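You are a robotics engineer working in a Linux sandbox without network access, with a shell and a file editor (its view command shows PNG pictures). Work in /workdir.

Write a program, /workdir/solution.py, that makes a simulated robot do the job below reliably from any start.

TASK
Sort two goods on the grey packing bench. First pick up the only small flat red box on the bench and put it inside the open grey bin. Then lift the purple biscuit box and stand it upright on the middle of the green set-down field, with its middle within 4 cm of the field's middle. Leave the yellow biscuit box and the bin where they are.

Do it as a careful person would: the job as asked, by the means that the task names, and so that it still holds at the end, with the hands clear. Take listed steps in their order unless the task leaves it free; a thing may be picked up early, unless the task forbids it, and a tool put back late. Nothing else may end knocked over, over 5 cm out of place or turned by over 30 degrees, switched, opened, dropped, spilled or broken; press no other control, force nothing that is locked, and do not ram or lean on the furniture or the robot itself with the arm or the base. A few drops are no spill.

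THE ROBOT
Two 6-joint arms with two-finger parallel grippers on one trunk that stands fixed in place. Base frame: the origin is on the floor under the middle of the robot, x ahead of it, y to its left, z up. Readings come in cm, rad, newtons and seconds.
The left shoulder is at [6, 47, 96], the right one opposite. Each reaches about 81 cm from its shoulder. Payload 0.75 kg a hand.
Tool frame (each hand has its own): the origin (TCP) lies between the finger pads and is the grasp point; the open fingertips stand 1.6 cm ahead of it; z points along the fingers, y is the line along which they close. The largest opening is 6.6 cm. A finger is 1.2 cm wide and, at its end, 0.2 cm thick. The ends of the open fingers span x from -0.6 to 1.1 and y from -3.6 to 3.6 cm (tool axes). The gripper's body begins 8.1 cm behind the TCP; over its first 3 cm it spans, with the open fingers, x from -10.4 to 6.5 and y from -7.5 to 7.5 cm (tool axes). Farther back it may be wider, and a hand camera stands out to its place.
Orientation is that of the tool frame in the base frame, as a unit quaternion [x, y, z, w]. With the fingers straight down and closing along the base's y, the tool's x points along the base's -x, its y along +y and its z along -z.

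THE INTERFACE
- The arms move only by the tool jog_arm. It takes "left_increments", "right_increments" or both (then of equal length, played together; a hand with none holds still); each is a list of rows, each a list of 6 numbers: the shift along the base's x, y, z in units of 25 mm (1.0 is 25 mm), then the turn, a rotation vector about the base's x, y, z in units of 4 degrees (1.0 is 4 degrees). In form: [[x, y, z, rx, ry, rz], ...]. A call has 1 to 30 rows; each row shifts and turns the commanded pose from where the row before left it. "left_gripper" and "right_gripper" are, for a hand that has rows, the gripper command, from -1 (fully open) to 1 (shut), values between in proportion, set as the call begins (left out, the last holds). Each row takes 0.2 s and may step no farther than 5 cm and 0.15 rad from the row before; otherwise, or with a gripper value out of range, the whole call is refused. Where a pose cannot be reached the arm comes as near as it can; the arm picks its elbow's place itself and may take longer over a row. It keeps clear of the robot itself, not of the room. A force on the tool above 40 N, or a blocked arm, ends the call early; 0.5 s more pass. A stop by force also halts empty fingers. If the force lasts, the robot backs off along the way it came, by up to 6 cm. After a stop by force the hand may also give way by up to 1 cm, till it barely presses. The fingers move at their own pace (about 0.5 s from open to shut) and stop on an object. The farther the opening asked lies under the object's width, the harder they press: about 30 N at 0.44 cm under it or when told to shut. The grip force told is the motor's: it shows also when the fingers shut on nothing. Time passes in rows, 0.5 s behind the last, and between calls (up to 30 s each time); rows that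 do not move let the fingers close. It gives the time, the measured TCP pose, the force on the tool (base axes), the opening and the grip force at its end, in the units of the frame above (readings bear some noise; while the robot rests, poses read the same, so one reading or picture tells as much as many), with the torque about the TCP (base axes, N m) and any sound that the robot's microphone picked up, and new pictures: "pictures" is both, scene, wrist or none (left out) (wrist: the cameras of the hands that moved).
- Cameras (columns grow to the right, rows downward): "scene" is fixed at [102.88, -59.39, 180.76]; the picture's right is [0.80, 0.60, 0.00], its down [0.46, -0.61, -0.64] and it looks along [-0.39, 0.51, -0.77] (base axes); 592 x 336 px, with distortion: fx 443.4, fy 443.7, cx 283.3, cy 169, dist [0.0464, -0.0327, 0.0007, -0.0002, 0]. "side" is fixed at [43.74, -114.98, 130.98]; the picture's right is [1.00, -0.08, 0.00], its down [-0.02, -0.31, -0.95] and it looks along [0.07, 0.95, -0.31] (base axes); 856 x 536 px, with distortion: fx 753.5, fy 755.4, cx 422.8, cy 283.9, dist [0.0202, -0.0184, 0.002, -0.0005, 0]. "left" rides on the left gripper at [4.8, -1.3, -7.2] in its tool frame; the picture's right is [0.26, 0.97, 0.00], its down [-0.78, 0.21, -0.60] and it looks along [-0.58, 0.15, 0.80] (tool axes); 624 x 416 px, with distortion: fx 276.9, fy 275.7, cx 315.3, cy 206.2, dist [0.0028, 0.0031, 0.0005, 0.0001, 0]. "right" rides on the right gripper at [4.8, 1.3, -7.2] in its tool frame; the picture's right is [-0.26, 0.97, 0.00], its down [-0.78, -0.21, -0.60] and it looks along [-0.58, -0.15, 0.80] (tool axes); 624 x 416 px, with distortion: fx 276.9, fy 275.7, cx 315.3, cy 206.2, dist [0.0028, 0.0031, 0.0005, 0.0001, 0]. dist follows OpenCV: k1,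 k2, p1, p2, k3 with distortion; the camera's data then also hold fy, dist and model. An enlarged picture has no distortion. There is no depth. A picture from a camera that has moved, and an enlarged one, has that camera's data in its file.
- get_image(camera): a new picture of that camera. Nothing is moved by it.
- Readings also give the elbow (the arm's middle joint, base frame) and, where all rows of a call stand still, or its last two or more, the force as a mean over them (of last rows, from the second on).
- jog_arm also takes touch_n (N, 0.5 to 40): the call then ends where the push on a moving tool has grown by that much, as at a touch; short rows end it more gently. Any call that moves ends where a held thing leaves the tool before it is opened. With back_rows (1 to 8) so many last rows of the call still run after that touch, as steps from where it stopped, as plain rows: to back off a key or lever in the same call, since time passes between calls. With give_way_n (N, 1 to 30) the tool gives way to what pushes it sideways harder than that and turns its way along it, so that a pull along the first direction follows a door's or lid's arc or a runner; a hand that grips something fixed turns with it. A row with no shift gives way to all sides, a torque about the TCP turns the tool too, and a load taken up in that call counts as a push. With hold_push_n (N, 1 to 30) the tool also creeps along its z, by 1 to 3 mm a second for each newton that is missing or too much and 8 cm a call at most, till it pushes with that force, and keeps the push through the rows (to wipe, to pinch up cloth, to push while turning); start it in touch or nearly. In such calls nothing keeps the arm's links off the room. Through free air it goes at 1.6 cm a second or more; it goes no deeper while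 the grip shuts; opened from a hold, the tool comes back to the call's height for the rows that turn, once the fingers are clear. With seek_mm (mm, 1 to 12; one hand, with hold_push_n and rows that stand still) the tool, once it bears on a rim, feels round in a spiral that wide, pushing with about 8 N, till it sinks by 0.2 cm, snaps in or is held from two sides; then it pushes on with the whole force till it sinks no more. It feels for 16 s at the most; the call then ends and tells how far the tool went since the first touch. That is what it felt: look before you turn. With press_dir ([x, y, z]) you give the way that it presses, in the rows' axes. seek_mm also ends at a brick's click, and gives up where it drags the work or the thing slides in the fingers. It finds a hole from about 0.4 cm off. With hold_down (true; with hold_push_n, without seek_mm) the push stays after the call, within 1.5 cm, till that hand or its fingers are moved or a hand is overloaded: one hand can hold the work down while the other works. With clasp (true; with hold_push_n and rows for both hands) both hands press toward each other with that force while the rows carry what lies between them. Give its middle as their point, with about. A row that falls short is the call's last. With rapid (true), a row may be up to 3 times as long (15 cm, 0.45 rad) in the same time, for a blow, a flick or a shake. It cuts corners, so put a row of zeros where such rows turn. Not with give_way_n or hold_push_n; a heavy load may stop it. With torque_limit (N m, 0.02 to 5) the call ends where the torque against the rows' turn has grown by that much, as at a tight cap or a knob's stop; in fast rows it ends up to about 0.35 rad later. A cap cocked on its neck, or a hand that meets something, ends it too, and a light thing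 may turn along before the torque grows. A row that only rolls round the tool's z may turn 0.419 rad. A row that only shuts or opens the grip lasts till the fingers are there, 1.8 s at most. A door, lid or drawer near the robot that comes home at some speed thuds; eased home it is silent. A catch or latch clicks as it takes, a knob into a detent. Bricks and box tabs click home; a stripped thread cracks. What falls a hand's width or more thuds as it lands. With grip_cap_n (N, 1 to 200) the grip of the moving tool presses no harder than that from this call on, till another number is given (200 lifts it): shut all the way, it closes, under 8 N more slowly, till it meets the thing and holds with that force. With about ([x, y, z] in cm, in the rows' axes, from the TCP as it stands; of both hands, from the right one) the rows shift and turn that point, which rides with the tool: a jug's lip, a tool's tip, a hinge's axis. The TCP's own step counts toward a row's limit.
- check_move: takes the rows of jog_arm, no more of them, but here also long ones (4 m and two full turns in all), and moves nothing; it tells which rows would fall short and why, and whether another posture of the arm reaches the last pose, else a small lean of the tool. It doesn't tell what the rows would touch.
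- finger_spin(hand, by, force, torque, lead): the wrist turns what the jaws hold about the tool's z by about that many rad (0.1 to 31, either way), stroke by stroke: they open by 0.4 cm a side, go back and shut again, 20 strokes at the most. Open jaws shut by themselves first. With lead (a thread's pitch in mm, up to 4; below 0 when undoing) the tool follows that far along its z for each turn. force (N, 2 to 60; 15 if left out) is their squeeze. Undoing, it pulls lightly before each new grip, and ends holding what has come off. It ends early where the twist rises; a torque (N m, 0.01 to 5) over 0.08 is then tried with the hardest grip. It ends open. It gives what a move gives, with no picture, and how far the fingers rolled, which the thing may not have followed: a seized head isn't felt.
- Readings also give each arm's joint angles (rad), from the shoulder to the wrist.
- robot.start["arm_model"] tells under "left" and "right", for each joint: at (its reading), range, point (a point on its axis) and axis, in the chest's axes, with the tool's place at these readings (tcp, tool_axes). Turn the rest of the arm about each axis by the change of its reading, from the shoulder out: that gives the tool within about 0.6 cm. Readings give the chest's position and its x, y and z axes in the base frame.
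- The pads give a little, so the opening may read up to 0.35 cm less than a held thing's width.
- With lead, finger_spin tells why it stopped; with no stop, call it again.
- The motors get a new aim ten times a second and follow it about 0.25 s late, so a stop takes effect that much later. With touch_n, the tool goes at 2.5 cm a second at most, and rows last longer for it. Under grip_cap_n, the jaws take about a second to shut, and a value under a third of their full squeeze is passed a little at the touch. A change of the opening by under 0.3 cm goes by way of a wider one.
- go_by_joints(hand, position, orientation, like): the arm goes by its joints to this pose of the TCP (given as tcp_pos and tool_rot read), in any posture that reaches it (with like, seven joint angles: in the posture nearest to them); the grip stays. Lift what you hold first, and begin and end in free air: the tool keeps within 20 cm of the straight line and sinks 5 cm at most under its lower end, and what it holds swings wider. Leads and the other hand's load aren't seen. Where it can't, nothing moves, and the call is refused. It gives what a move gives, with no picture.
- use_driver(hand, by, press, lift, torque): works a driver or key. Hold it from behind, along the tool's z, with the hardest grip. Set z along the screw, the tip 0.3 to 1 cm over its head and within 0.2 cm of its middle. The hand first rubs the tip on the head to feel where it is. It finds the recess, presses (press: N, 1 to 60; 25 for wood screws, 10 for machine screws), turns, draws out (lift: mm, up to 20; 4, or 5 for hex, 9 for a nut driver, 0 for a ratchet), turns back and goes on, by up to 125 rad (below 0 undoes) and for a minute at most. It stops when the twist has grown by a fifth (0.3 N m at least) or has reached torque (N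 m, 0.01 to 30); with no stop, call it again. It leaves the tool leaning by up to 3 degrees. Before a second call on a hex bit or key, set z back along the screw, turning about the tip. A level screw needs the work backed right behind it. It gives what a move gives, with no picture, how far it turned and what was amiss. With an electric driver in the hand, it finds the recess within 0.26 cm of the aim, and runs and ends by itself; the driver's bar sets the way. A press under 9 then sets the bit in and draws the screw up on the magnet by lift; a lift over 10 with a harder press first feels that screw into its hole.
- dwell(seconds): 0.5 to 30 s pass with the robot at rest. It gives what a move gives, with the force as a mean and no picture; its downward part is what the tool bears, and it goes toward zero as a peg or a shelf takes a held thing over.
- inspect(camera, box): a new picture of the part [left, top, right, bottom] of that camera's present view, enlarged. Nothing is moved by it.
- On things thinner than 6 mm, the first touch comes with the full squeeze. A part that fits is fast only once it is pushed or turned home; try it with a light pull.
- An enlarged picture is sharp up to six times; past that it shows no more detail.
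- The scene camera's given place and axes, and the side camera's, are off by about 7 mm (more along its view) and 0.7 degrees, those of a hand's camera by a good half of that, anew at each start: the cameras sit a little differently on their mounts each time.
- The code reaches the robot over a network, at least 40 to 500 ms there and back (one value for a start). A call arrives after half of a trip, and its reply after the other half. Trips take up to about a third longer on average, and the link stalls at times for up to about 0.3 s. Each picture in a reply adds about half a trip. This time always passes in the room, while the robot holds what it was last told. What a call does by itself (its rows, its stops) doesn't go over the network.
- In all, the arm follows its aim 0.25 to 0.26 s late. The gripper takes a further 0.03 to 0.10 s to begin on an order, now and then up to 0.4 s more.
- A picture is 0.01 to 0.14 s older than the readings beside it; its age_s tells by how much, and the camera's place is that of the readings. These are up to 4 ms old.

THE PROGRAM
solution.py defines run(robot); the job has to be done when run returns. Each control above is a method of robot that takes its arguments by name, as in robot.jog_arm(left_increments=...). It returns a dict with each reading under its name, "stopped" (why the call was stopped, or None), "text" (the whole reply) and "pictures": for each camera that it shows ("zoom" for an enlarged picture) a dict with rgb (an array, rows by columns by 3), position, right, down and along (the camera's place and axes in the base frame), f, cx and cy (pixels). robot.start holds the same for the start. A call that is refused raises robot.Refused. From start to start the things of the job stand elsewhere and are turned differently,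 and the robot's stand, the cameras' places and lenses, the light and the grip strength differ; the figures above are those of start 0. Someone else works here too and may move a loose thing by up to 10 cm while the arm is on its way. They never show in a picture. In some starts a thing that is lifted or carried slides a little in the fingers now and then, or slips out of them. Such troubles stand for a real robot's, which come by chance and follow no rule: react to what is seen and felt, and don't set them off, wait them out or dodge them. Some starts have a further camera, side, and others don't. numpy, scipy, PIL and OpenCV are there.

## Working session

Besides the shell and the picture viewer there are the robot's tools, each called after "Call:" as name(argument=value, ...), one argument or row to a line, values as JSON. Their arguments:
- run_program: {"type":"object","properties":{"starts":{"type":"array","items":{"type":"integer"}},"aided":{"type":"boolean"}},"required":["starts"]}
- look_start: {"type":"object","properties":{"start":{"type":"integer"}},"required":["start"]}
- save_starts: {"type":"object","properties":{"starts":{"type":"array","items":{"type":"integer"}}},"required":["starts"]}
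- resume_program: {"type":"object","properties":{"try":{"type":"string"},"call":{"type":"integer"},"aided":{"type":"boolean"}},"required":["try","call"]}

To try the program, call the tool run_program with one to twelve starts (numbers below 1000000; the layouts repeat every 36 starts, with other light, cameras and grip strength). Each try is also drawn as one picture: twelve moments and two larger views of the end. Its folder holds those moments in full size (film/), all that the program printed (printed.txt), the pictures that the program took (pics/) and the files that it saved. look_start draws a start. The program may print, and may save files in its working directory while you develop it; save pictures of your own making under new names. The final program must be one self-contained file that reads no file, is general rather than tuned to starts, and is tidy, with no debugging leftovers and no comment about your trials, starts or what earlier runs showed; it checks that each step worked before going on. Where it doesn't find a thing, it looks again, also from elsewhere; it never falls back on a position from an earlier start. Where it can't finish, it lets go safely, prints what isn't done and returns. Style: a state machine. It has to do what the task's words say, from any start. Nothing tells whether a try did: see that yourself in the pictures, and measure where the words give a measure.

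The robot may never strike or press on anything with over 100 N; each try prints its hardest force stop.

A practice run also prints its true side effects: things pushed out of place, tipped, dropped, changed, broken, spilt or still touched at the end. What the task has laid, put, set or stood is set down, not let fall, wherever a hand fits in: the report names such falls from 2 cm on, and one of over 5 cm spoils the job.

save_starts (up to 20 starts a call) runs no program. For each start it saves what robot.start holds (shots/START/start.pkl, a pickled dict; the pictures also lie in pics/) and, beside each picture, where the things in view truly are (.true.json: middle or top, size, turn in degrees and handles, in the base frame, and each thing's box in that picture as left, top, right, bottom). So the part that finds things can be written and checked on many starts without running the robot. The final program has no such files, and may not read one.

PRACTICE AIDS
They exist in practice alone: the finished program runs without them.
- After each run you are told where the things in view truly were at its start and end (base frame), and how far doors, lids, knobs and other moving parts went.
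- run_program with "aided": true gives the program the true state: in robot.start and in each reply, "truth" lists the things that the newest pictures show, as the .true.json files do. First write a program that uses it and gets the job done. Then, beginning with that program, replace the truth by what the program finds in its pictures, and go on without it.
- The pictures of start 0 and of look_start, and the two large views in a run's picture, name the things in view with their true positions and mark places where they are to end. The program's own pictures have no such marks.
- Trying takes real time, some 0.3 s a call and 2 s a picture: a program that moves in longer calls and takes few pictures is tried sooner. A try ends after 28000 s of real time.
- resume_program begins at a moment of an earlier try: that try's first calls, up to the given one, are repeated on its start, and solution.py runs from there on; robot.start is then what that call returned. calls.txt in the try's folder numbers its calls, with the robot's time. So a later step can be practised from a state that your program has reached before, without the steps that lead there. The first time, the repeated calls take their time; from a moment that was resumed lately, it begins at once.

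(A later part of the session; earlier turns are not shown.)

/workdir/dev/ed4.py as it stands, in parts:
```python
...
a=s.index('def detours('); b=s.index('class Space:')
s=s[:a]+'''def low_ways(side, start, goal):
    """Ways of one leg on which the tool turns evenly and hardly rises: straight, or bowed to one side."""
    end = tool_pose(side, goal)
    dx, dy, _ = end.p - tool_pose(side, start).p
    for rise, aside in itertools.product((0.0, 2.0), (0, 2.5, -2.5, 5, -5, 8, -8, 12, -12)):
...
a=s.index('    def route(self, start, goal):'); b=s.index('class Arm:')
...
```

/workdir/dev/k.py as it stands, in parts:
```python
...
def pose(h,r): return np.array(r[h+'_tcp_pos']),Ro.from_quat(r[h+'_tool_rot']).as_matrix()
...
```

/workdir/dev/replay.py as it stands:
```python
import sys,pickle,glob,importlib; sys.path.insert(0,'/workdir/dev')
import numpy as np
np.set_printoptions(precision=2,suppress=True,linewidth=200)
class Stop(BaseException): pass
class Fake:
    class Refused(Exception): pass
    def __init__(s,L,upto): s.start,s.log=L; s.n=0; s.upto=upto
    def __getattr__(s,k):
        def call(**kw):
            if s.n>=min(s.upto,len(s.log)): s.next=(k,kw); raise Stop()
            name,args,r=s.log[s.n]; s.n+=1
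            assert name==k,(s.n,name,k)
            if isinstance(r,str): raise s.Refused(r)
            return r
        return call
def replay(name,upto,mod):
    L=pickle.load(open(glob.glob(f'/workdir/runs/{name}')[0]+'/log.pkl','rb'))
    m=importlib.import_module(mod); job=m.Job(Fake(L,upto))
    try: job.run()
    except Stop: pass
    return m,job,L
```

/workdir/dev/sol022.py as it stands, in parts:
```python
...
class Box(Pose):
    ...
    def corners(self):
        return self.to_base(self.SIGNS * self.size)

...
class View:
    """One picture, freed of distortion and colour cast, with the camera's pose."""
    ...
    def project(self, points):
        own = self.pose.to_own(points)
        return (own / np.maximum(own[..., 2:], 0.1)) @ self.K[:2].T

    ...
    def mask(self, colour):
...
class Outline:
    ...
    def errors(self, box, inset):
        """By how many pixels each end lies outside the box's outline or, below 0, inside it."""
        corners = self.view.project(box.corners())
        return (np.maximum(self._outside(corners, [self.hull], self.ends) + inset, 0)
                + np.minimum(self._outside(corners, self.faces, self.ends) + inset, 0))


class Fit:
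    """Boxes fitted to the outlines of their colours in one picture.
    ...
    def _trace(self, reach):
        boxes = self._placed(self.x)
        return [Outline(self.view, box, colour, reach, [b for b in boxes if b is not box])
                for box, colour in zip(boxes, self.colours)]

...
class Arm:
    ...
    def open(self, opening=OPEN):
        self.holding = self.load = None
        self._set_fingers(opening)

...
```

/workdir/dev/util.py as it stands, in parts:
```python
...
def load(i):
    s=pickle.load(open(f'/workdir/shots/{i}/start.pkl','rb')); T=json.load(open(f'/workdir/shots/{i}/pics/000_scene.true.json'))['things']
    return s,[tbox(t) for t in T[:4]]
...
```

```bash
cd /workdir && sed -n '/STATE pass_red/,$p' runs/022_start149/trace.txt | head -40 | cut -c1-230; echo ------; sed -n '/STATE pass_red/,$p' runs/022_start157/trace.txt | grep -v "^  plan" | head -50 | cut -c1-200
```

```text
STATE pass_red #24 t=48
   #25 69 r n14 at [24.86 -0.05 99.81] err [-0.07  0.1  -0.21] dq [ 1  6 -8  7 -1 -9] way ++---- F [-0.1, -17.1, 2.4] o 1.85
  hold #26 red d [-0.02 -0.01 -0.07] [ 0.12 -0.63  0.09] [0.99] [74] o 1.85 down [-0.01  1.   -0.01]
   #27 74 l n19 at [ 32.17  22.02 104.51] err [-0.1   0.01 -0.12] dq [-1  0  1  7 -1 -3] way -++-++ F [2.7, -0.1, 5.6] o 6.6
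  refit #28 left ['red'] [ 30.26   0.92 102.27] yaw 176 tilt 3.6 d [0.39 0.81 2.5 ] match [1.] [70] mount [-0.59  0.24  0.67]
   #29 80 l n15 at [ 36.61   8.03 102.52] err [-0.05 -0.08 -0.01] dq [ -2   1  -5   5  -1 -11] way -+---- F [-15.7, 10.0, 1.2] o 6.6
  refit #30 left ['red'] [ 30.57   1.07 101.18] yaw 177 tilt 3.6 d [ 0.32  0.15 -1.09] match [0.7] [44] mount [-0.59  0.24  0.67]
   #31 82 l n4 at [ 36.86   8.38 101.23] err [0.01 0.01 0.02] dq [ 0  1 -2  0  2  2] way +++-++ F [2.9, -1.8, 5.1] o 6.6
  refit #32 left ['red'] [ 30.52   1.22 101.32] yaw 177 tilt 4.7 d [-0.05  0.14  0.15] match [0.83] [45] mount [-0.59  0.24  0.67]
   #33 85 l n8 at [ 34.5    4.93 101.15] err [ 0.01  0.05 -0.11] dq [ 1  1 -2  6  0 -5] way -++--+ F [-0.5, 2.4, 3.3] o 6.6
   #35 fingers left 0.0 1.89 22.2
   #36 fingers right 6.6 6.6 0.1
   #37 94 r n8 at [17.77  0.14 99.5 ] err [ 0.   -0.   -0.11] dq [ 0  0  0  5 -3 -8] way ++-++- F [4.5, -16.8, 2.9] o 6.6
   !! jog_arm None time: 96.6 left_tcp_pos: [34.52, 4.87, 100.82] left_tool_rot: [-0.22, -0.662, 0.694, 0.178] left_ft_force: [1.6, 0.4, 1.7] left_wrist_torque: [-0.18, 0.05, -0.12] left_opening: 1.9 left_grip_force: 21.9 left_joi
pass_red: the right arm was stopped: it fell short
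STATE recover #38 t=97
   !! jog_arm None time: 100.3 left_tcp_pos: [34.48, 4.85, 100.75] left_tool_rot: [-0.219, -0.662, 0.694, 0.179] left_ft_force: [-1.0, 1.6, 0.7] left_wrist_torque: [-0.14, 0.05, -0.11] left_opening: 1.9 left_grip_force: 21.8 left_
recover: the right arm was stopped: it fell short
STATE recover #41 t=100
   !! jog_arm None time: 104.2 left_tcp_pos: [34.46, 4.86, 100.69] left_tool_rot: [-0.219, -0.662, 0.694, 0.179] left_ft_force: [-1.9, 1.6, 1.2] left_wrist_torque: [-0.12, 0.04, -0.05] left_opening: 1.9 left_grip_force: 21.8 left_
recover: the right arm was stopped: it fell short
STATE recover #44 t=104
   !! jog_arm None time: 108.0 left_tcp_pos: [34.45, 4.86, 100.65] left_tool_rot: [-0.219, -0.662, 0.694, 0.179] left_ft_force: [-2.1, 1.7, 1.8] left_wrist_torque: [-0.12, 0.01, -0.06] left_opening: 1.9 left_grip_force: 22.0 left_
recover: the right arm was stopped: it fell short
STATE recover #47 t=108
   !! jog_arm None time: 111.6 left_tcp_pos: [34.47, 4.83, 100.6] left_tool_rot: [-0.219, -0.663, 0.693, 0.18] left_ft_force: [-1.4, 0.9, 1.6] left_wrist_torque: [-0.12, 0.0, -0.02] left_opening: 1.9 left_grip_force: 21.7 left_joi
recover: the right arm was stopped: it fell short
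STATE recover #50 t=112
   !! jog_arm None time: 115.4 left_tcp_pos: [34.46, 4.83, 100.56] left_tool_rot: [-0.219, -0.663, 0.693, 0.18] left_ft_force: [-1.4, 1.6, 0.9] left_wrist_torque: [-0.08, 0.0, -0.02] left_opening: 1.9 left_grip_force: 21.7 left_jo
recover: the right arm was stopped: it fell short
STATE recover #53 t=115
   !! jog_arm None time: 119.1 left_tcp_pos: [34.45, 4.82, 100.53] left_tool_rot: [-0.218, -0.663, 0.693, 0.181] left_ft_force: [-1.9, 1.1, -0.3] left_wrist_torque: [-0.01, 0.04, -0.02] left_opening: 1.9 left_grip_force: 22.4 left
recover: the right arm was stopped: it fell short
STATE recover #56 t=119
   !! jog_arm None time: 122.8 left_tcp_pos: [34.45, 4.82, 100.51] left_tool_rot: [-0.218, -0.663, 0.693, 0.181] left_ft_force: [-1.3, 1.1, 0.9] left_wrist_torque: [-0.04, -0.03, 0.0] left_opening: 1.9 left_grip_force: 21.8 left_j
recover: the right arm was stopped: it fell short
STATE recover #59 t=123
   !! jog_arm None time: 126.5 left_tcp_pos: [34.45, 4.83, 100.47] left_tool_rot: [-0.218, -0.663, 0.693, 0.181] left_ft_force: [-2.1, 0.4, 0.0] left_wrist_torque: [-0.05, -0.02, 0.01] left_opening: 1.9 left_grip_force: 22.1 left_
recover: the right arm was stopped: it fell short
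STATE recover #62 t=126
------
STATE pass_red #20 t=48
   #21 57 r n7 at [ 36.42  -6.37 105.89] err [ 0.02 -0.03 -0.08] dq [-3  2 -1 -8  4  1] way -----+ F [1.5, 1.6, -10.4] o 1.91
  hold #22 red d [-0.06 -0.02  0.07] [-0.24  0.16 -0.11] [1.] [36] o 1.91 down [ 0. -1.  0.]
   swing left [ 2 -3  1 -8 12  0]
   #27 67 l n5 at [ 20.96   0.81 110.88] err [-0.22 -0.19  0.08] dq [-5  4 -7 -1 -2 -6] way -+-+-- F [3.1, 13.5, -0.9] o 6.62
  refit #28 left ['red'] [ 33.61  -4.72 108.74] yaw 52 tilt 4.6 d [-3.47 -4.75  2.85] match [0.99] [98] mount [-0.24  0.02  0.19]
   #29 69 l n5 at [ 14.85   0.82 112.31] err [-0.04 -0.03  0.11] dq [-1  0 -6 -6  0 -2] way --++-- F [-2.1, -15.3, -1.0] o 6.62
  refit #30 left ['red'] [ 33.06  -5.18 109.45] yaw 52 tilt 5.4 d [-0.54 -0.46  0.71] match [1.] [84] mount [-0.23  0.02  0.19]
   #31 73 l n13 at [ 27.07  -0.55 108.86] err [-0.05 -0.06  0.11] dq [-1 -3 -2 -3  5 -5] way ++-++- F [-3.8, 11.4, 0.8] o 6.62
  refit #32 left ['red'] [ 33.03  -5.15 109.19] yaw 52 tilt 5.5 d [-0.03  0.03 -0.26] match [0.] [0] mount [-0.16  0.02  0.24]
pass_red: the red box is no longer where the left hand saw it
STATE recover #32 t=73
   #35 79 l n7 at [ 22.33   3.14 108.41] err [-0.05  0.01  0.04] dq [-2 -3 -1 -7  4  2] way --+--+ F [2.4, -14.6, -3.9] o 6.62
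   #36 81 l n9 at [ 22.23   3.16 116.5 ] err [-0.09  0.02  0.09] dq [-2 -3  0 -3  2  1] way ----++ F [-1.5, 0.6, -9.2] o 6.62
   #37 83 l n5 at [ 21.94   6.8  122.99] err [-0.21  0.09  0.12] dq [ -7  -6  -1 -11   0   3] way ----++ F [2.3, -3.8, -5.3] o 6.62
   swing left [-2 -2  1  5 -1  3]
  hold #42 red d [-0.08 -0.01  0.02] [-0.11 -0.48 -0.02] [1.] [38] o 1.91 down [ 0.01 -1.   -0.01]
STATE route_red #42 t=90
  find_bin #43 [40.44 29.31 81.25] yaw 132 tilt 0.0 q 1.02
STATE pass_red #43 t=90
  hold #44 red d [ 0. -0.  0.] [-0.01  0.26 -0.02] [1.] [38] o 1.91 down [ 0.01 -1.   -0.01]
   swing left [ 0  0 -1 -9  4  3]
   #49 105 l n5 at [ 17.9    3.2  110.96] err [-0.03  0.11 -0.28] dq [-2  1  8  0 -3 -7] way -+++-- F [1.8, 3.6, 3.8] o 6.62
  refit #50 left ['red'] [ 34.23  -5.15 109.74] yaw 62 tilt 7.1 d [-3.04 -5.16  3.19] match [0.85] [69] mount [-0.15  0.02  0.24]
   #51 108 l n6 at [ 14.97  -2.67 112.39] err [0.03 0.02 0.03] dq [ 1 -3  0 -4  4  1] way -+-+-+ F [4.0, 14.6, -0.4] o 6.62
  refit #52 left ['red'] [ 33.18  -5.24 110.51] yaw 57 tilt 5.6 d [-1.05 -0.08  0.77] match [0.97] [85] mount [-0.16  0.02  0.24]
   #53 112 l n13 at [ 26.99  -0.85 109.88] err [0.12 0.21 0.02] dq [ 3 -6  5 -4  2 -7] way +-+++- F [0.4, -15.0, -1.9] o 6.62
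  refit #54 left ['red'] [ 33.06  -4.84 110.18] yaw 57 tilt 5.6 d [-0.12  0.4  -0.33] match [0.03] [2] mount [-0.23  0.02  0.19]
pass_red: the red box is no longer where the left hand saw it
STATE recover #54 t=112
   swing left [ 3146    65   -19  3255  1132 -1051]
   !! jog_arm None time: 126.4 left_tcp_pos: [0.97, 25.14, 136.12] left_tool_rot: [0.45, 0.631, -0.609, 0.171] left_ft_force: [-2.2, 1.6, 11.1] left_wrist_torque: [0.05, -0.01, 0.13] left_opening: 6.6
recover: the left arm was stopped: it fell short
STATE recover #60 t=126
   #64 142 l n30 at [ 27.98  53.67 113.7 ] err [-0.04 -0.15 -0.02] dq [-3 -2  2 -3  1 -2] way -++--+ F [0.2, 1.2, 7.9] o 6.62
  hold #65 red d [ 0.04 -0.    0.02] [-0.01  0.03 -0.01] [1.] [36] o 1.9 down [ 0.02 -1.   -0.01]
STATE route_red #65 t=142
  find_bin #66 [40.44 29.31 81.25] yaw 132 tilt 0.0 q 1.02
STATE pass_red #66 t=142
  hold #67 red d [-0.03 -0.01  0.02] [-0.07 -0.13 -0.03] [1.] [38] o 1.9 down [ 0.02 -1.   -0.01]
   swing left [ 2  1  3  0  1 -7]
   #72 156 l n5 at [ 17.83   3.11 111.7 ] err [-0.16  0.03  0.1 ] dq [ -5  -2  -5 -12  -2   7] way -+---+ F [0.4, 6.6, 1.8] o 6.62
  refit #73 left ['red'] [ 35.31  -6.05 109.94] yaw 60 tilt 8.8 d [-2.   -5.94  2.9 ] match [0.72] [58] mount [-0.23  0.02  0.19]
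   #74 159 l n6 at [ 16.15  -3.04 111.97] err [-0.03 -0.06 -0.07] dq [-1  2 -3 -4  1  3] way -+-+-+ F [4.0, 14.8, -1.1] o 6.62
  refit #75 left ['red'] [ 33.2   -5.24 110.37] yaw 56 tilt 6.0 d [-2.11  0.8   0.43] match [0.98] [88] mount [-0.23  0.02  0.19]
   #76 163 l n12 at [ 27.04  -0.93 109.79] err [0.13 0.09 0.06] dq [ 3 -2  1 -1  1 -2] way +-+++- F [0.7, -14.4, -3.3] o 6.62
  refit #77 left ['red'] [ 33.12  -4.88 110.37] yaw 56 tilt 6.0 d [-0.08  0.36 -0.01] match [0.01] [1] mount [-0.23  0.02  0.19]
pass_red: the red box is no longer where the left hand saw it
STATE recover #77 t=163
   swing left [ 3139    63   -19  3255  1143 -1038]
```

```bash
cd /workdir/dev && cat > t149.py <<'E'
from replay import *
L=pickle.load(open('/workdir/runs/022_start149/log.pkl','rb'))[1]
for i in (36,37,38,39,40,41):
    k,kw,r=L[i]
    print(i+1,k,len(kw.get('right_increments',[])),r['right_tcp_pos'],r['right_joint angles'],r['text'].split('chest axes')[1][60:700])
L=pickle.load(open('/workdir/runs/022_start157/log.pkl','rb'))[1]
for i in range(54,61):
    k,kw,r=L[i]
    print(i+1,k,np.array(kw.get('like',[])),r if isinstance(r,str) else (r['left_tcp_pos'],r['left_joint angles'],r['text'].split('chest axes')[1][60:600]))
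E
python t149.py; cat ../runs/022_start157/calls.txt | sed -n 55,60p | cut -c1-200
```

```text
37 jog_arm 8 [17.75, 0.15, 99.49] [1.744, 0.649, 0.0, 1.515, -1.475, 1.709, 0.586] 
38 jog_arm 13 [-2.36, -2.87, 108.56] [2.175, 0.251, 0.0, 1.546, -1.14, 1.545, 0.314] 
39 dwell 0 [-2.37, -2.89, 108.54] [2.175, 0.251, 0.0, 1.548, -1.138, 1.545, 0.314] 
40 dwell 0 [-2.37, -2.91, 108.54] [2.175, 0.25, 0.0, 1.548, -1.138, 1.545, 0.314] 
41 jog_arm 8 [-2.39, -2.92, 108.55] [2.175, 0.25, 0.0, 1.55, -1.138, 1.545, 0.312] 
42 dwell 0 [-2.44, -2.93, 108.57] [2.176, 0.25, 0.0, 1.55, -1.138, 1.543, 0.312] 
55 dwell [] ([27.01, -0.8, 109.86], [1.454, 0.199, 0.0, 1.936, 1.075, -1.049, 0.691], '')
56 dwell [] ([27.01, -0.79, 109.85], [1.454, 0.197, 0.0, 1.937, 1.075, -1.049, 0.691], '')
57 go_by_joints [ 1.53 -0.22  0.    1.83  1.01 -0.39  0.52] ([14.39, -1.39, 126.57], [1.531, -0.195, 0.0, 1.847, 1.021, -0.389, 0.517], '')
58 go_by_joints [ 1.61 -0.6   0.    1.75  0.95  0.27  0.36] ([0.52, 11.91, 140.17], [1.611, -0.583, 0.0, 1.768, 0.951, 0.255, 0.354], '')
59 go_by_joints [ 1.69 -0.97  0.    1.67  0.89  0.92  0.19] ([-7.94, 34.11, 143.11], [-1.463, -0.899, 0.0, 1.669, -2.363, 2.047, 1.25], '')
60 jog_arm [] ([0.97, 25.14, 136.12], [-2.011, -1.025, 0.0, 1.698, -2.11, 2.201, 1.255], '')
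61 dwell [] ([0.98, 25.16, 136.09], [-2.012, -1.025, 0.0, 1.7, -2.108, 2.201, 1.255], '')
55 113.5 s dwell
56 114.8 s dwell
57 116.6 s go_by_joints
58 118.3 s go_by_joints
59 124.2 s go_by_joints
60 126.4 s jog_arm
```

```bash
cd /workdir/dev && python - <<'E'
import pickle,numpy as np,cv2
L=pickle.load(open('/workdir/runs/022_start149/log.pkl','rb'))[1]
print(L[37][2]['text'][-900:])
L=pickle.load(open('/workdir/runs/022_start157/log.pkl','rb'))[1]
ims=[L[i-1][2]['pictures']['left']['rgb'] for i in (28,30,32,54)]
im=np.vstack([np.hstack(ims[:2]),np.hstack(ims[2:])])
cv2.imwrite('/tmp/a.png',im[:,:,::-1])
E
ls ../runs/022_start149/film
```

```text
t_tcp_pos: [34.52, 4.87, 100.82]
left_tool_rot: [-0.22, -0.662, 0.694, 0.178]
left_ft_force: [1.6, 0.4, 1.7]
left_wrist_torque: [-0.18, 0.05, -0.12]
left_opening: 1.9
left_grip_force: 21.9
left_joint angles: [0.572, 0.609, 0.0, 1.562, 1.593, 1.587, -0.672]
left_elbow: [24.21, 34.94, 117.16]
right_tcp_pos: [-2.36, -2.87, 108.56]
right_tool_rot: [0.713, -0.446, 0.251, -0.48]
right_ft_force: [-10.1, 15.6, 1.7]
right_wrist_torque: [0.05, -0.21, -0.32]
right_opening: 6.6
right_grip_force: 0.0
right_joint angles: [2.175, 0.251, 0.0, 1.546, -1.14, 1.545, 0.314]
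right_elbow: [-1.42, -36.09, 123.46]
right hand out of reach, approached as far as the arm can: row 9 (row 9: the arm would meet the robot's body; short by 1.6 cm and 0.052 rad)
right joints allow a turn about the tool's z of: [2.618, 0.0]
chest position: [0.01, -0.0, 95.98]
chest axes: [[1.0, 0.0, 0.0], [0.0, 1.0, 0.0], [0.0, 0.0, 1.0]]
00_0s.png
01_13s.png
02_35s.png
03_48s.png
04_69s.png
05_80s.png
06_87s.png
07_99s.png
08_112s.png
09_126s.png
10_140s.png
11_153s.png
```

View /tmp/a.png

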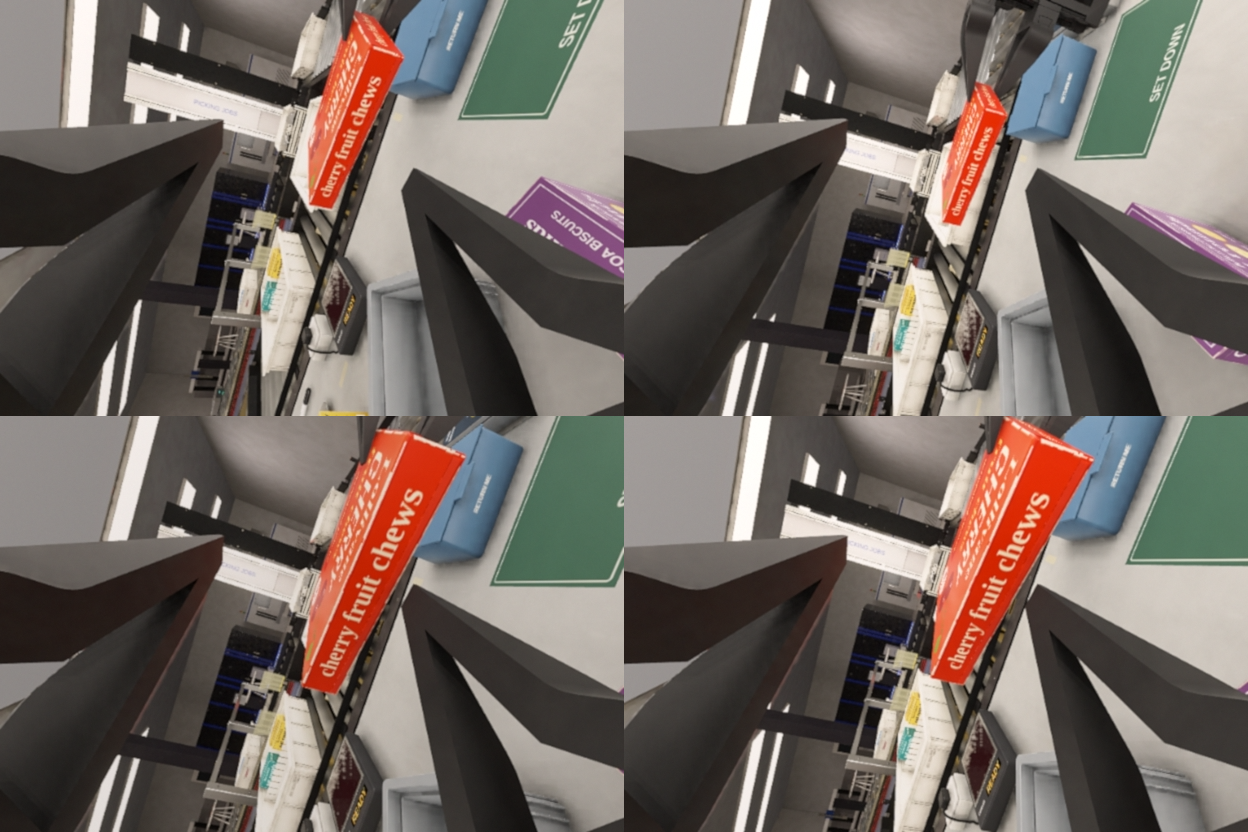

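View /workdir/runs/022_start149/film.png

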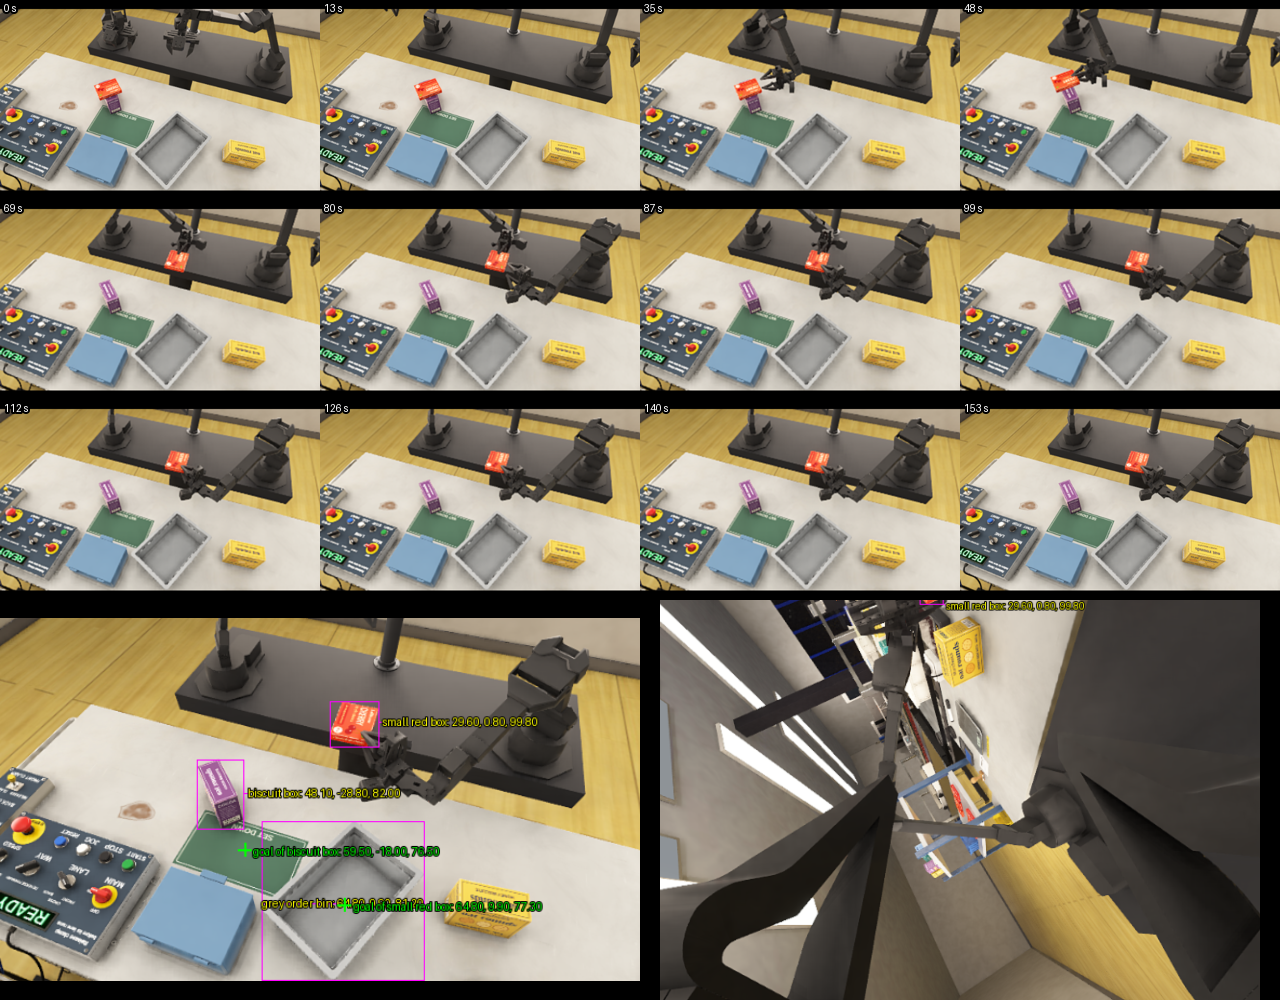

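```bash
cd /workdir && sed -n 1,215p src/b_vision.py; cat src/c_mount.py
```

```text
# -------------------------------------------------------------------------- vision

# Least hue, greatest hue (degrees), least saturation and least chroma (of 255).
COLOURS = {"red": (-18, 25, 0.30, 38), "purple": (255, 335, 0.13, 13),
           "green": (95, 185, 0.10, 12), "yellow": (36, 60, 0.50, 60)}


def white_balance(picture):
    """Gains that make the light, nearly grey parts of the picture neutral."""
    rgb = np.asarray(picture["rgb"], np.float32)[::3, ::3].reshape(-1, 3)
    gains = np.ones(3, np.float32)
    for greyness in (0.70, 0.82, 0.90):
        even = rgb * gains
        plain = (even.min(1) > greyness * even.max(1)) & (rgb.max(1) > 110) & (rgb.max(1) < 248)
        if plain.sum() > 200:
            gains = np.median(rgb[plain, 1:2] / rgb[plain], axis=0)
    return gains


class View:
    """One picture, freed of distortion and colour cast, with the camera's pose."""

    def __init__(self, picture, gains):
        f, fy = picture["f"], picture.get("fy", picture["f"])
        self.K = np.array([[f, 0, picture["cx"]], [0, fy, picture["cy"]], [0, 0, 1.0]])
        self.gains, self.rgb = gains, np.asarray(picture["rgb"], np.float32) * gains
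        self.height, self.width = self.rgb.shape[:2]
        self.blind = np.zeros((self.height, self.width), bool)
        if picture.get("dist") is not None:
            u, v = cv2.initUndistortRectifyMap(self.K, np.asarray(picture["dist"], float), None, self.K,
                                               (self.width, self.height), cv2.CV_32FC1)
            self.rgb = cv2.remap(self.rgb, u, v, cv2.INTER_LINEAR, borderMode=cv2.BORDER_REPLICATE)
            self.blind = (u < 0) | (v < 0) | (u > self.width - 1) | (v > self.height - 1)
        axes = np.column_stack([picture["right"], picture["down"], picture["along"]])
        self.pose = Pose(picture["position"], Rotation.from_matrix(axes).as_matrix())
        self.solids = []
        self._masks = {}

    def project(self, points):
        own = self.pose.to_own(points)
        return (own / np.maximum(own[..., 2:], 0.1)) @ self.K[:2].T

    def depth(self, points):
        return self.pose.to_own(points)[..., 2]

    def rays(self, pixels):
        """Directions of unit depth through the pixels."""
        pixels = np.atleast_2d(pixels)
        return np.column_stack([pixels, np.ones(len(pixels))]) @ np.linalg.inv(self.K).T @ self.pose.R.T

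    def on_level(self, pixels, z):
        rays = self.rays(pixels)
        return self.pose.p + rays * (z - self.pose.p[2]) / np.minimum(rays[:, 2:], -1e-6)

    def sample(self, image, pixels, outside=0):
        u, v = np.moveaxis(np.rint(pixels).astype(int), -1, 0)
        inside = (u >= 0) & (v >= 0) & (u < self.width) & (v < self.height)
        return np.where(inside, image[np.clip(v, 0, self.height - 1), np.clip(u, 0, self.width - 1)], outside)

    def cover(self, points, pad=0):
        """The pixels within the outline of the points."""
        mask = np.zeros((self.height, self.width), np.uint8)
        hull = cv2.convexHull(np.clip(self.project(points), -1e4, 1e4).astype(np.int32))
        cv2.fillConvexPoly(mask, hull, 1)
        if pad:
            cv2.polylines(mask, [hull], True, 1, 2 * int(pad))
        return mask > 0

    def unseen(self, points, extra=(), pad=0.8):
        """Which points are outside the picture or behind something."""
        hidden = self.sample(self.blind, self.project(points), True) | (self.depth(points) < 1)
        for solid in self.solids:
            hidden |= solid.hides(self.pose.p, points, pad)
        for solid in extra:
            hidden |= solid.hides(self.pose.p, points, 0.1)
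        return hidden

    def mask(self, colour):
        if colour not in self._masks:
            smooth = cv2.GaussianBlur(self.rgb, (0, 0), 0.7)
            hue, saturation, value = cv2.split(cv2.cvtColor(smooth, cv2.COLOR_RGB2HSV))
            low, high, least_saturation, least_chroma = COLOURS[colour]
            mask = (((hue - low) % 360 < high - low) & (saturation > least_saturation)
                    & (saturation * value > least_chroma))
            solid = cv2.morphologyEx(mask.astype(np.uint8), cv2.MORPH_OPEN, np.ones((3, 3), np.uint8))
            _, labels, stats, _ = cv2.connectedComponentsWithStats(mask.astype(np.uint8))
            self._masks[colour] = solid > 0 if colour == "red" else mask & (stats[:, cv2.CC_STAT_AREA] >= 12)[labels]
        return self._masks[colour]

    def patches(self, colour):
        """The size in pixels and the centre of each patch of that colour, the largest first."""
        joined = cv2.morphologyEx(self.mask(colour).astype(np.uint8), cv2.MORPH_CLOSE, np.ones((7, 7), np.uint8))
        _, _, stats, centres = cv2.connectedComponentsWithStats(joined)
        return sorted(zip(stats[1:, cv2.CC_STAT_AREA], centres[1:]), key=lambda patch: -patch[0])

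    def blobs(self, colour, z, least_area):
        """Where the patches of that colour lie at the level z, the largest first (area in cm2)."""
        found = []
        for pixels, centre in self.patches(colour):
            place = self.on_level(centre, z)[0]
            area = pixels * (self.depth(place) / self.K[0, 0]) ** 2
            if area > least_area and (place[:2] > AREA_LOW).all() and (place[:2] < AREA_HIGH).all():
                found.append((area, place))
        return [place for _, place in sorted(found, key=lambda item: -item[0])]


class Outline:
    """Where a box's colour is found to end in a picture, near the box's expected outline.

    A face seen at a glancing angle may be white with glare, so the colour may end anywhere on it.
    """

    def __init__(self, view, box, colour, reach, others):
        self.view = view
        corners = box.corners()
        pixels, eye = view.project(corners).astype(np.float32), box.to_own(view.pose.p)
        self.hull = cv2.convexHull(pixels, returnPoints=False).ravel()
        self.faces = []
        for axis in np.eye(3) * np.sign(eye):
            if unit(eye - axis * box.size / 2) @ axis > 0.4:
                own = np.flatnonzero(Box.SIGNS @ axis > 0)
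                self.faces.append(own[cv2.convexHull(pixels[own], returnPoints=False).ravel()])
        self.faces = self.faces or [self.hull]

        run, normal = self._edges(pixels[self.hull])
        counts = np.clip(np.linalg.norm(run, axis=1) / 3, 1, 22).astype(int)
        points = np.vstack([a + (b - a) * ((np.arange(n) + 0.5) / n)[:, None]
                            for a, b, n in zip(corners[self.hull], corners[np.roll(self.hull, -1)], counts)])
        normal = np.repeat(normal, counts, axis=0)
        starts, depth = view.project(points), view.depth(points)
        inward = reach + 1.5 * np.clip(self._outside(pixels, self.faces, starts), 0, 80)
        steps = np.arange(int(reach), -int(inward.max()) - 1, -1)
        lines = view.sample(view.mask(colour), starts[:, None] + steps[:, None] * normal[:, None], False)
        first = (lines & (steps >= -inward[:, None])).argmax(1)
        ends = starts + (steps[first] + 0.5)[:, None] * normal
        beyond = view.pose.p + view.rays(ends + 2 * normal) * depth[:, None]
        good = (first > 0) & ~view.unseen(beyond, others) & (depth > 1)
        self.ends, self.tested = ends[good], int((good | ~view.unseen(points, others)).sum())

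    @staticmethod
    def _edges(loop):
        run = np.roll(loop, -1, 0) - loop
        return run, run[:, ::-1] * [1, -1] / (np.linalg.norm(run, axis=1, keepdims=True) + 1e-9)

    def _outside(self, corners, loops, pixels):
        normals = [self._edges(corners[loop])[1] for loop in loops]
        return np.min([(pixels @ normal.T - (corners[loop] * normal).sum(1)).max(1)
                       for loop, normal in zip(loops, normals)], axis=0)

    def errors(self, box, inset):
        """By how many pixels each end lies outside the box's outline or, below 0, inside it."""
        corners = self.view.project(box.corners())
        return (np.maximum(self._outside(corners, [self.hull], self.ends) + inset, 0)
                + np.minimum(self._outside(corners, self.faces, self.ends) + inset, 0))


class Fit:
    """Boxes fitted to the outlines of their colours in one picture.

    The boxes move as one within `spread` (three shifts, three turns, in base axes), and each
    but the first also slides and turns on its support within `own_spread`. The colour ends
    a little inside the worn edges; that inset is fitted too.
    """

    def __init__(self, view, boxes, colours, spread, own_spread=(1.5, 1.5, 0.15), search=3.0):
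        self.view, self.start, self.colours = view, boxes, colours
        self.pixel = max(view.depth(boxes[0].p), 5.0) / view.K[0, 0]
        self.sigma = np.concatenate([spread] + [own_spread] * (len(boxes) - 1) + [[0.8]]) + 1e-6
        self.x = np.zeros(len(self.sigma))
        for share in (1.0, 1.0, 0.7, 0.45, 0.3, 0.2, 0.12, 0.08):
            reach = max(share * search / self.pixel, 4.0)
            outlines = self._trace(reach)
            for _ in range(2):
                self._improve(outlines, max(reach / 4, 1.5))
        self.boxes = self._placed(self.x)
        self.box = self.boxes[0]
        self._judge()

    def _placed(self, x):
        turn, pivot = rot(x[3:6]), self.start[0].p
        group = Pose(pivot + x[:3] - turn @ pivot, turn)
        own = np.concatenate([np.zeros(3), x[6:-1]]).reshape(-1, 3)
        return [group @ box.at(box.p + [dx, dy, 0], rot_z(yaw) @ box.R)
                for box, (dx, dy, yaw) in zip(self.start, own)]

    def _trace(self, reach):
        boxes = self._placed(self.x)
        return [Outline(self.view, box, colour, reach, [b for b in boxes if b is not box])
                for box, colour in zip(boxes, self.colours)]

    def _errors(self, x, outlines):
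        return [outline.errors(box, x[-1] + 0.05 / self.pixel) for box, outline in zip(self._placed(x), outlines)]

    def _improve(self, outlines, scale):
        errors, *nudged = (np.concatenate(self._errors(self.x + step, outlines))
                           for step in [0, *np.diag(self.sigma) * 1e-3])
        slopes = (np.column_stack(nudged) - errors[:, None]) * 1e3
        weights = 1 / (1 + (errors / scale) ** 2) / (3 * scale) ** 2
        normal = slopes.T @ (slopes * weights[:, None]) + np.eye(len(self.x))
        self.x = self.x - self.sigma * np.linalg.solve(normal, slopes.T @ (errors * weights) + self.x / self.sigma)

    def _judge(self):
        """`match`: the share of each visible outline that is there; `hits`: how much that is."""
        tolerance = max(1.8, 0.16 / self.pixel)
        outlines = self._trace(3 * tolerance)
        self.hits = [int((np.abs(errors) < tolerance).sum()) for errors in self._errors(self.x, outlines)]
        self.match = [hits / max(outline.tested, 1) for hits, outline in zip(self.hits, outlines)]
        self.score = np.dot(self.match, np.sqrt(self.hits))

    def sound(self, match=0.6, hits=14):
        return min(self.match) >= match and min(self.hits) >= hits


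ON_BENCH = (4.0, 4.0, 0.0, 0.0, 0.0, 0.5)
IN_JAWS = (1.0, 0.1, 1.0, 0.02, 0.2, 0.02)
class HandCamera:
    """A hand's camera, whose seat on the tool is set right by where it sees the fingertips."""

    # The ends of the open fingers as a camera on the tool's +y side sees them: four corners
    # of each outline, carried along the line of sight into the plane of the tips.
    OUTLINES = np.array([[[0.39, 4.73], [0.89, 3.31], [0.0, 3.29], [-1.88, 3.98]],
                         [[0.38, -5.18], [0.89, -3.29], [-0.02, -3.28], [-2.07, -4.55]]])
    SHIFTS = np.stack(np.meshgrid(*[np.arange(-26, 26.1, 0.5)] * 2), -1).reshape(-1, 1, 2)

    def __init__(self, picture, tool):
        self.gains = white_balance(picture)
        self.given = self.mount = tool.inverse() @ View(picture, self.gains).pose
        self.outlines = np.dstack([self.OUTLINES * [1, np.sign(self.given.p[1])], np.full((2, 4), TIP)])
        self.evidence = np.zeros((2, len(self.SHIFTS)))
        self.in_tool = self.view(picture, Pose(np.zeros(3)), OPEN)

    def view(self, picture, tool, opening):
        """The picture placed in the room, with the parts that the fingers fill marked blind."""
        view = View(picture, self.gains)
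        if opening > OPEN - 0.08:
            self._learn_mount(view)
        view.pose = tool @ self.mount
        for side in (1, -1):
            points = finger_points(opening, [side])
            points = tool.to_base(np.vstack([points, points[-4:] - [0, 0, 1.6]]))
            view.blind |= view.cover(points[view.depth(points) > 0.6], pad=3)
        return view

    def _learn_mount(self, view):
        view.pose = self.given
        light = np.log(cv2.GaussianBlur(view.rgb.mean(-1), (0, 0), 0.8) + 80).astype(np.float32)
        slopes = np.dstack([cv2.Sobel(light, cv2.CV_32F, 1 - k, k) / 8 for k in (0, 1)])
        for evidence, outline in zip(self.evidence, view.project(self.outlines)):
            for a, b in zip(outline, outline[1:]):
                normal = unit((b - a)[::-1] * [1, -1])
                normal *= np.sign(normal @ (a - outline.mean(0)))
                edge = np.tanh(slopes @ normal / 0.2).astype(np.float32)
                places = (np.linspace(a, b, 16)[1:-1] + self.SHIFTS).astype(np.float32)
                evidence += cv2.remap(edge, places, None, cv2.INTER_LINEAR).mean(1)
        offsets = self.SHIFTS[self.evidence.argmax(1)].ravel()
        tips = self.outlines[:, 1:3].mean(1)
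        moves = np.column_stack([(view.project(tips - 0.01 * axis) - view.project(tips)).ravel() / 0.01
                                 for axis in np.eye(3)])
        shift = np.linalg.solve(moves.T @ moves + np.eye(3) * 4, moves.T @ offsets)
        if np.abs(moves @ shift - offsets).max() < 4:
            self.mount = self.given.shifted(shift)
```

```bash
cd /workdir/dev && cat > t157.py <<'E'
from replay import *
import cv2
import sol022 as m
fits=[]; f0=m.Fit.__init__
def init(s,*a,**k): f0(s,*a,**k); fits.append(s)
m.Fit.__init__=init
m,job,L=replay('022_start157',32,'sol022')
f=fits[-1]; v=f.view; print(f.match,f.hits,f.x,v.gains,f.start[0].p,v.pose.p)
im=v.rgb.clip(0,255).astype(np.uint8).copy(); im2=np.dstack([v.mask('red')*255,v.blind*120,v.blind*0]).astype(np.uint8)
for b,c in ((f.start[0],(0,255,0)),(f.box,(0,255,255))):
    px=v.project(b.corners()).astype(np.int32)
    for i in (im,im2): cv2.polylines(i,[cv2.convexHull(px)],True,c,1)
o=f._trace(12)[0]; print(o.tested,len(o.ends),o.errors(f.box,0))
cv2.imwrite('/tmp/a.png',np.hstack([im,im2])[:,:,::-1])
E
python t157.py
```

```text
pass_red: the red box is no longer where the left hand saw it
[0.0] [0] [-0.03  0.03 -0.26  0.   -0.   -0.   -0.01] [0.96 1.   1.05] [ 33.06  -5.18 109.45] [ 18.61   0.26 109.43]
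75 1 [2.5]
```

View /tmp/a.png

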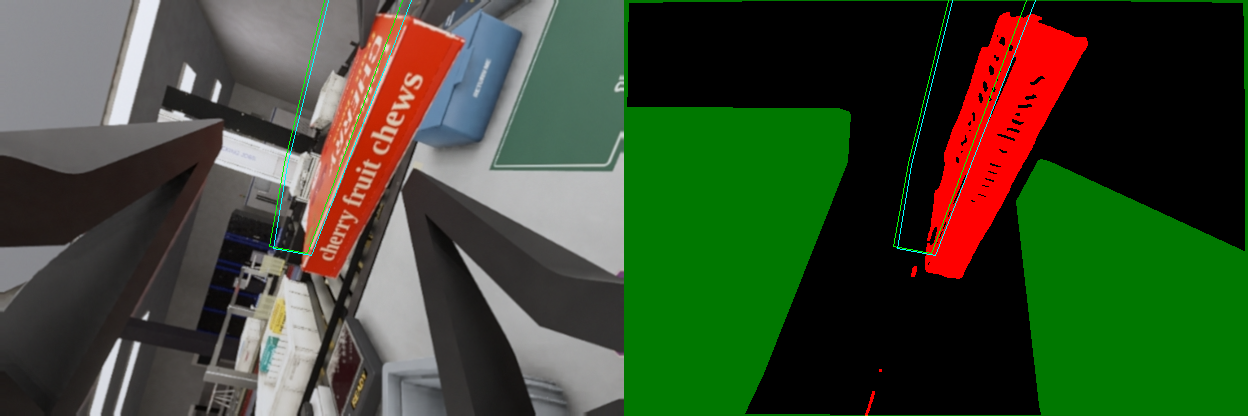

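```bash
cd /workdir/dev && cat > pole.py <<'E'
from util import *
ims=[]
for i,cam in ((5,'scene'),(0,'side')):
    s,T=load(i); v=View(s['pictures'][cam],np.ones(3)); im=v.rgb.clip(0,255).astype(np.uint8).copy()
    k=2 if cam=='scene' else 1.25
    im=cv2.resize(im,None,fx=k,fy=k)
    for x,c in ((0,(255,0,0)),(-10,(0,255,0)),(-20,(0,100,255))):
        px=(v.project(np.array([[x,0,z] for z in (83.3,100,120,140,170)]))*k).astype(np.int32)
        for p in px: cv2.circle(im,tuple(map(int,p)),3,c,-1)
    ims.append(im[:670,:1070] if cam=='side' else im[:400,300:1000])
out=np.zeros((670,1770,3),np.uint8); out[:400,:700]=ims[0]; out[:ims[1].shape[0],700:700+ims[1].shape[1]]=ims[1]
cv2.imwrite('/tmp/a.png',out[:,:1400,::-1])
E
python pole.py
```

```text
(no output)
```

View /tmp/a.png

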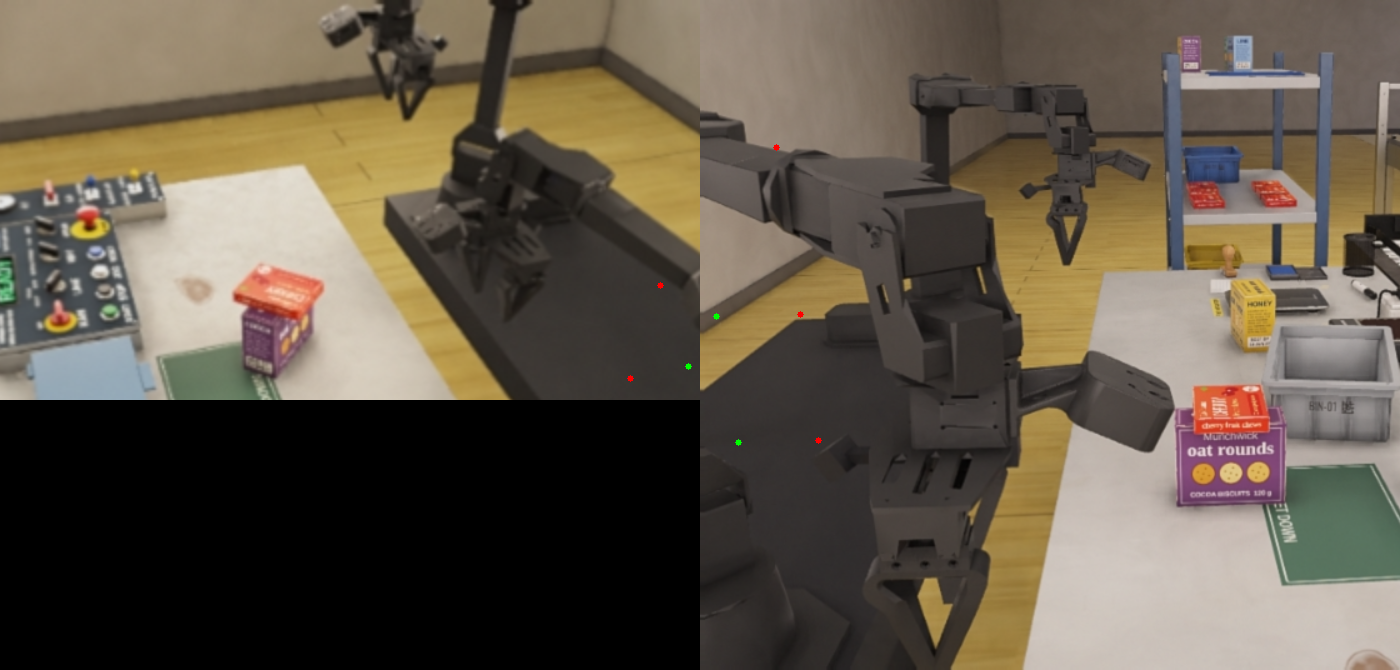

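```bash
cd /workdir/dev && cat > pole.py <<'E'
from util import *
ims=[]
for name in ('022_start149','021_start110'):
    s=pickle.load(open(f'/workdir/runs/{name}/log.pkl','rb'))[0]; v=View(s['pictures']['scene'],np.ones(3)); im=v.rgb.clip(0,255).astype(np.uint8).copy()
    k=2; im=cv2.resize(im,None,fx=k,fy=k)
    for x,c in ((0,(255,0,0)),(-10,(0,255,0)),(-20,(0,100,255))):
        px=(v.project(np.array([[x,0,z] for z in (83.3,100,120,140,170)]))*k).astype(np.int32)
        for p in px: cv2.circle(im,tuple(map(int,p)),3,c,-1)
    ims.append(im[:330])
cv2.imwrite('/tmp/a.png',np.vstack(ims)[:,:,::-1])
E
python pole.py
```

```text
(no output)
```

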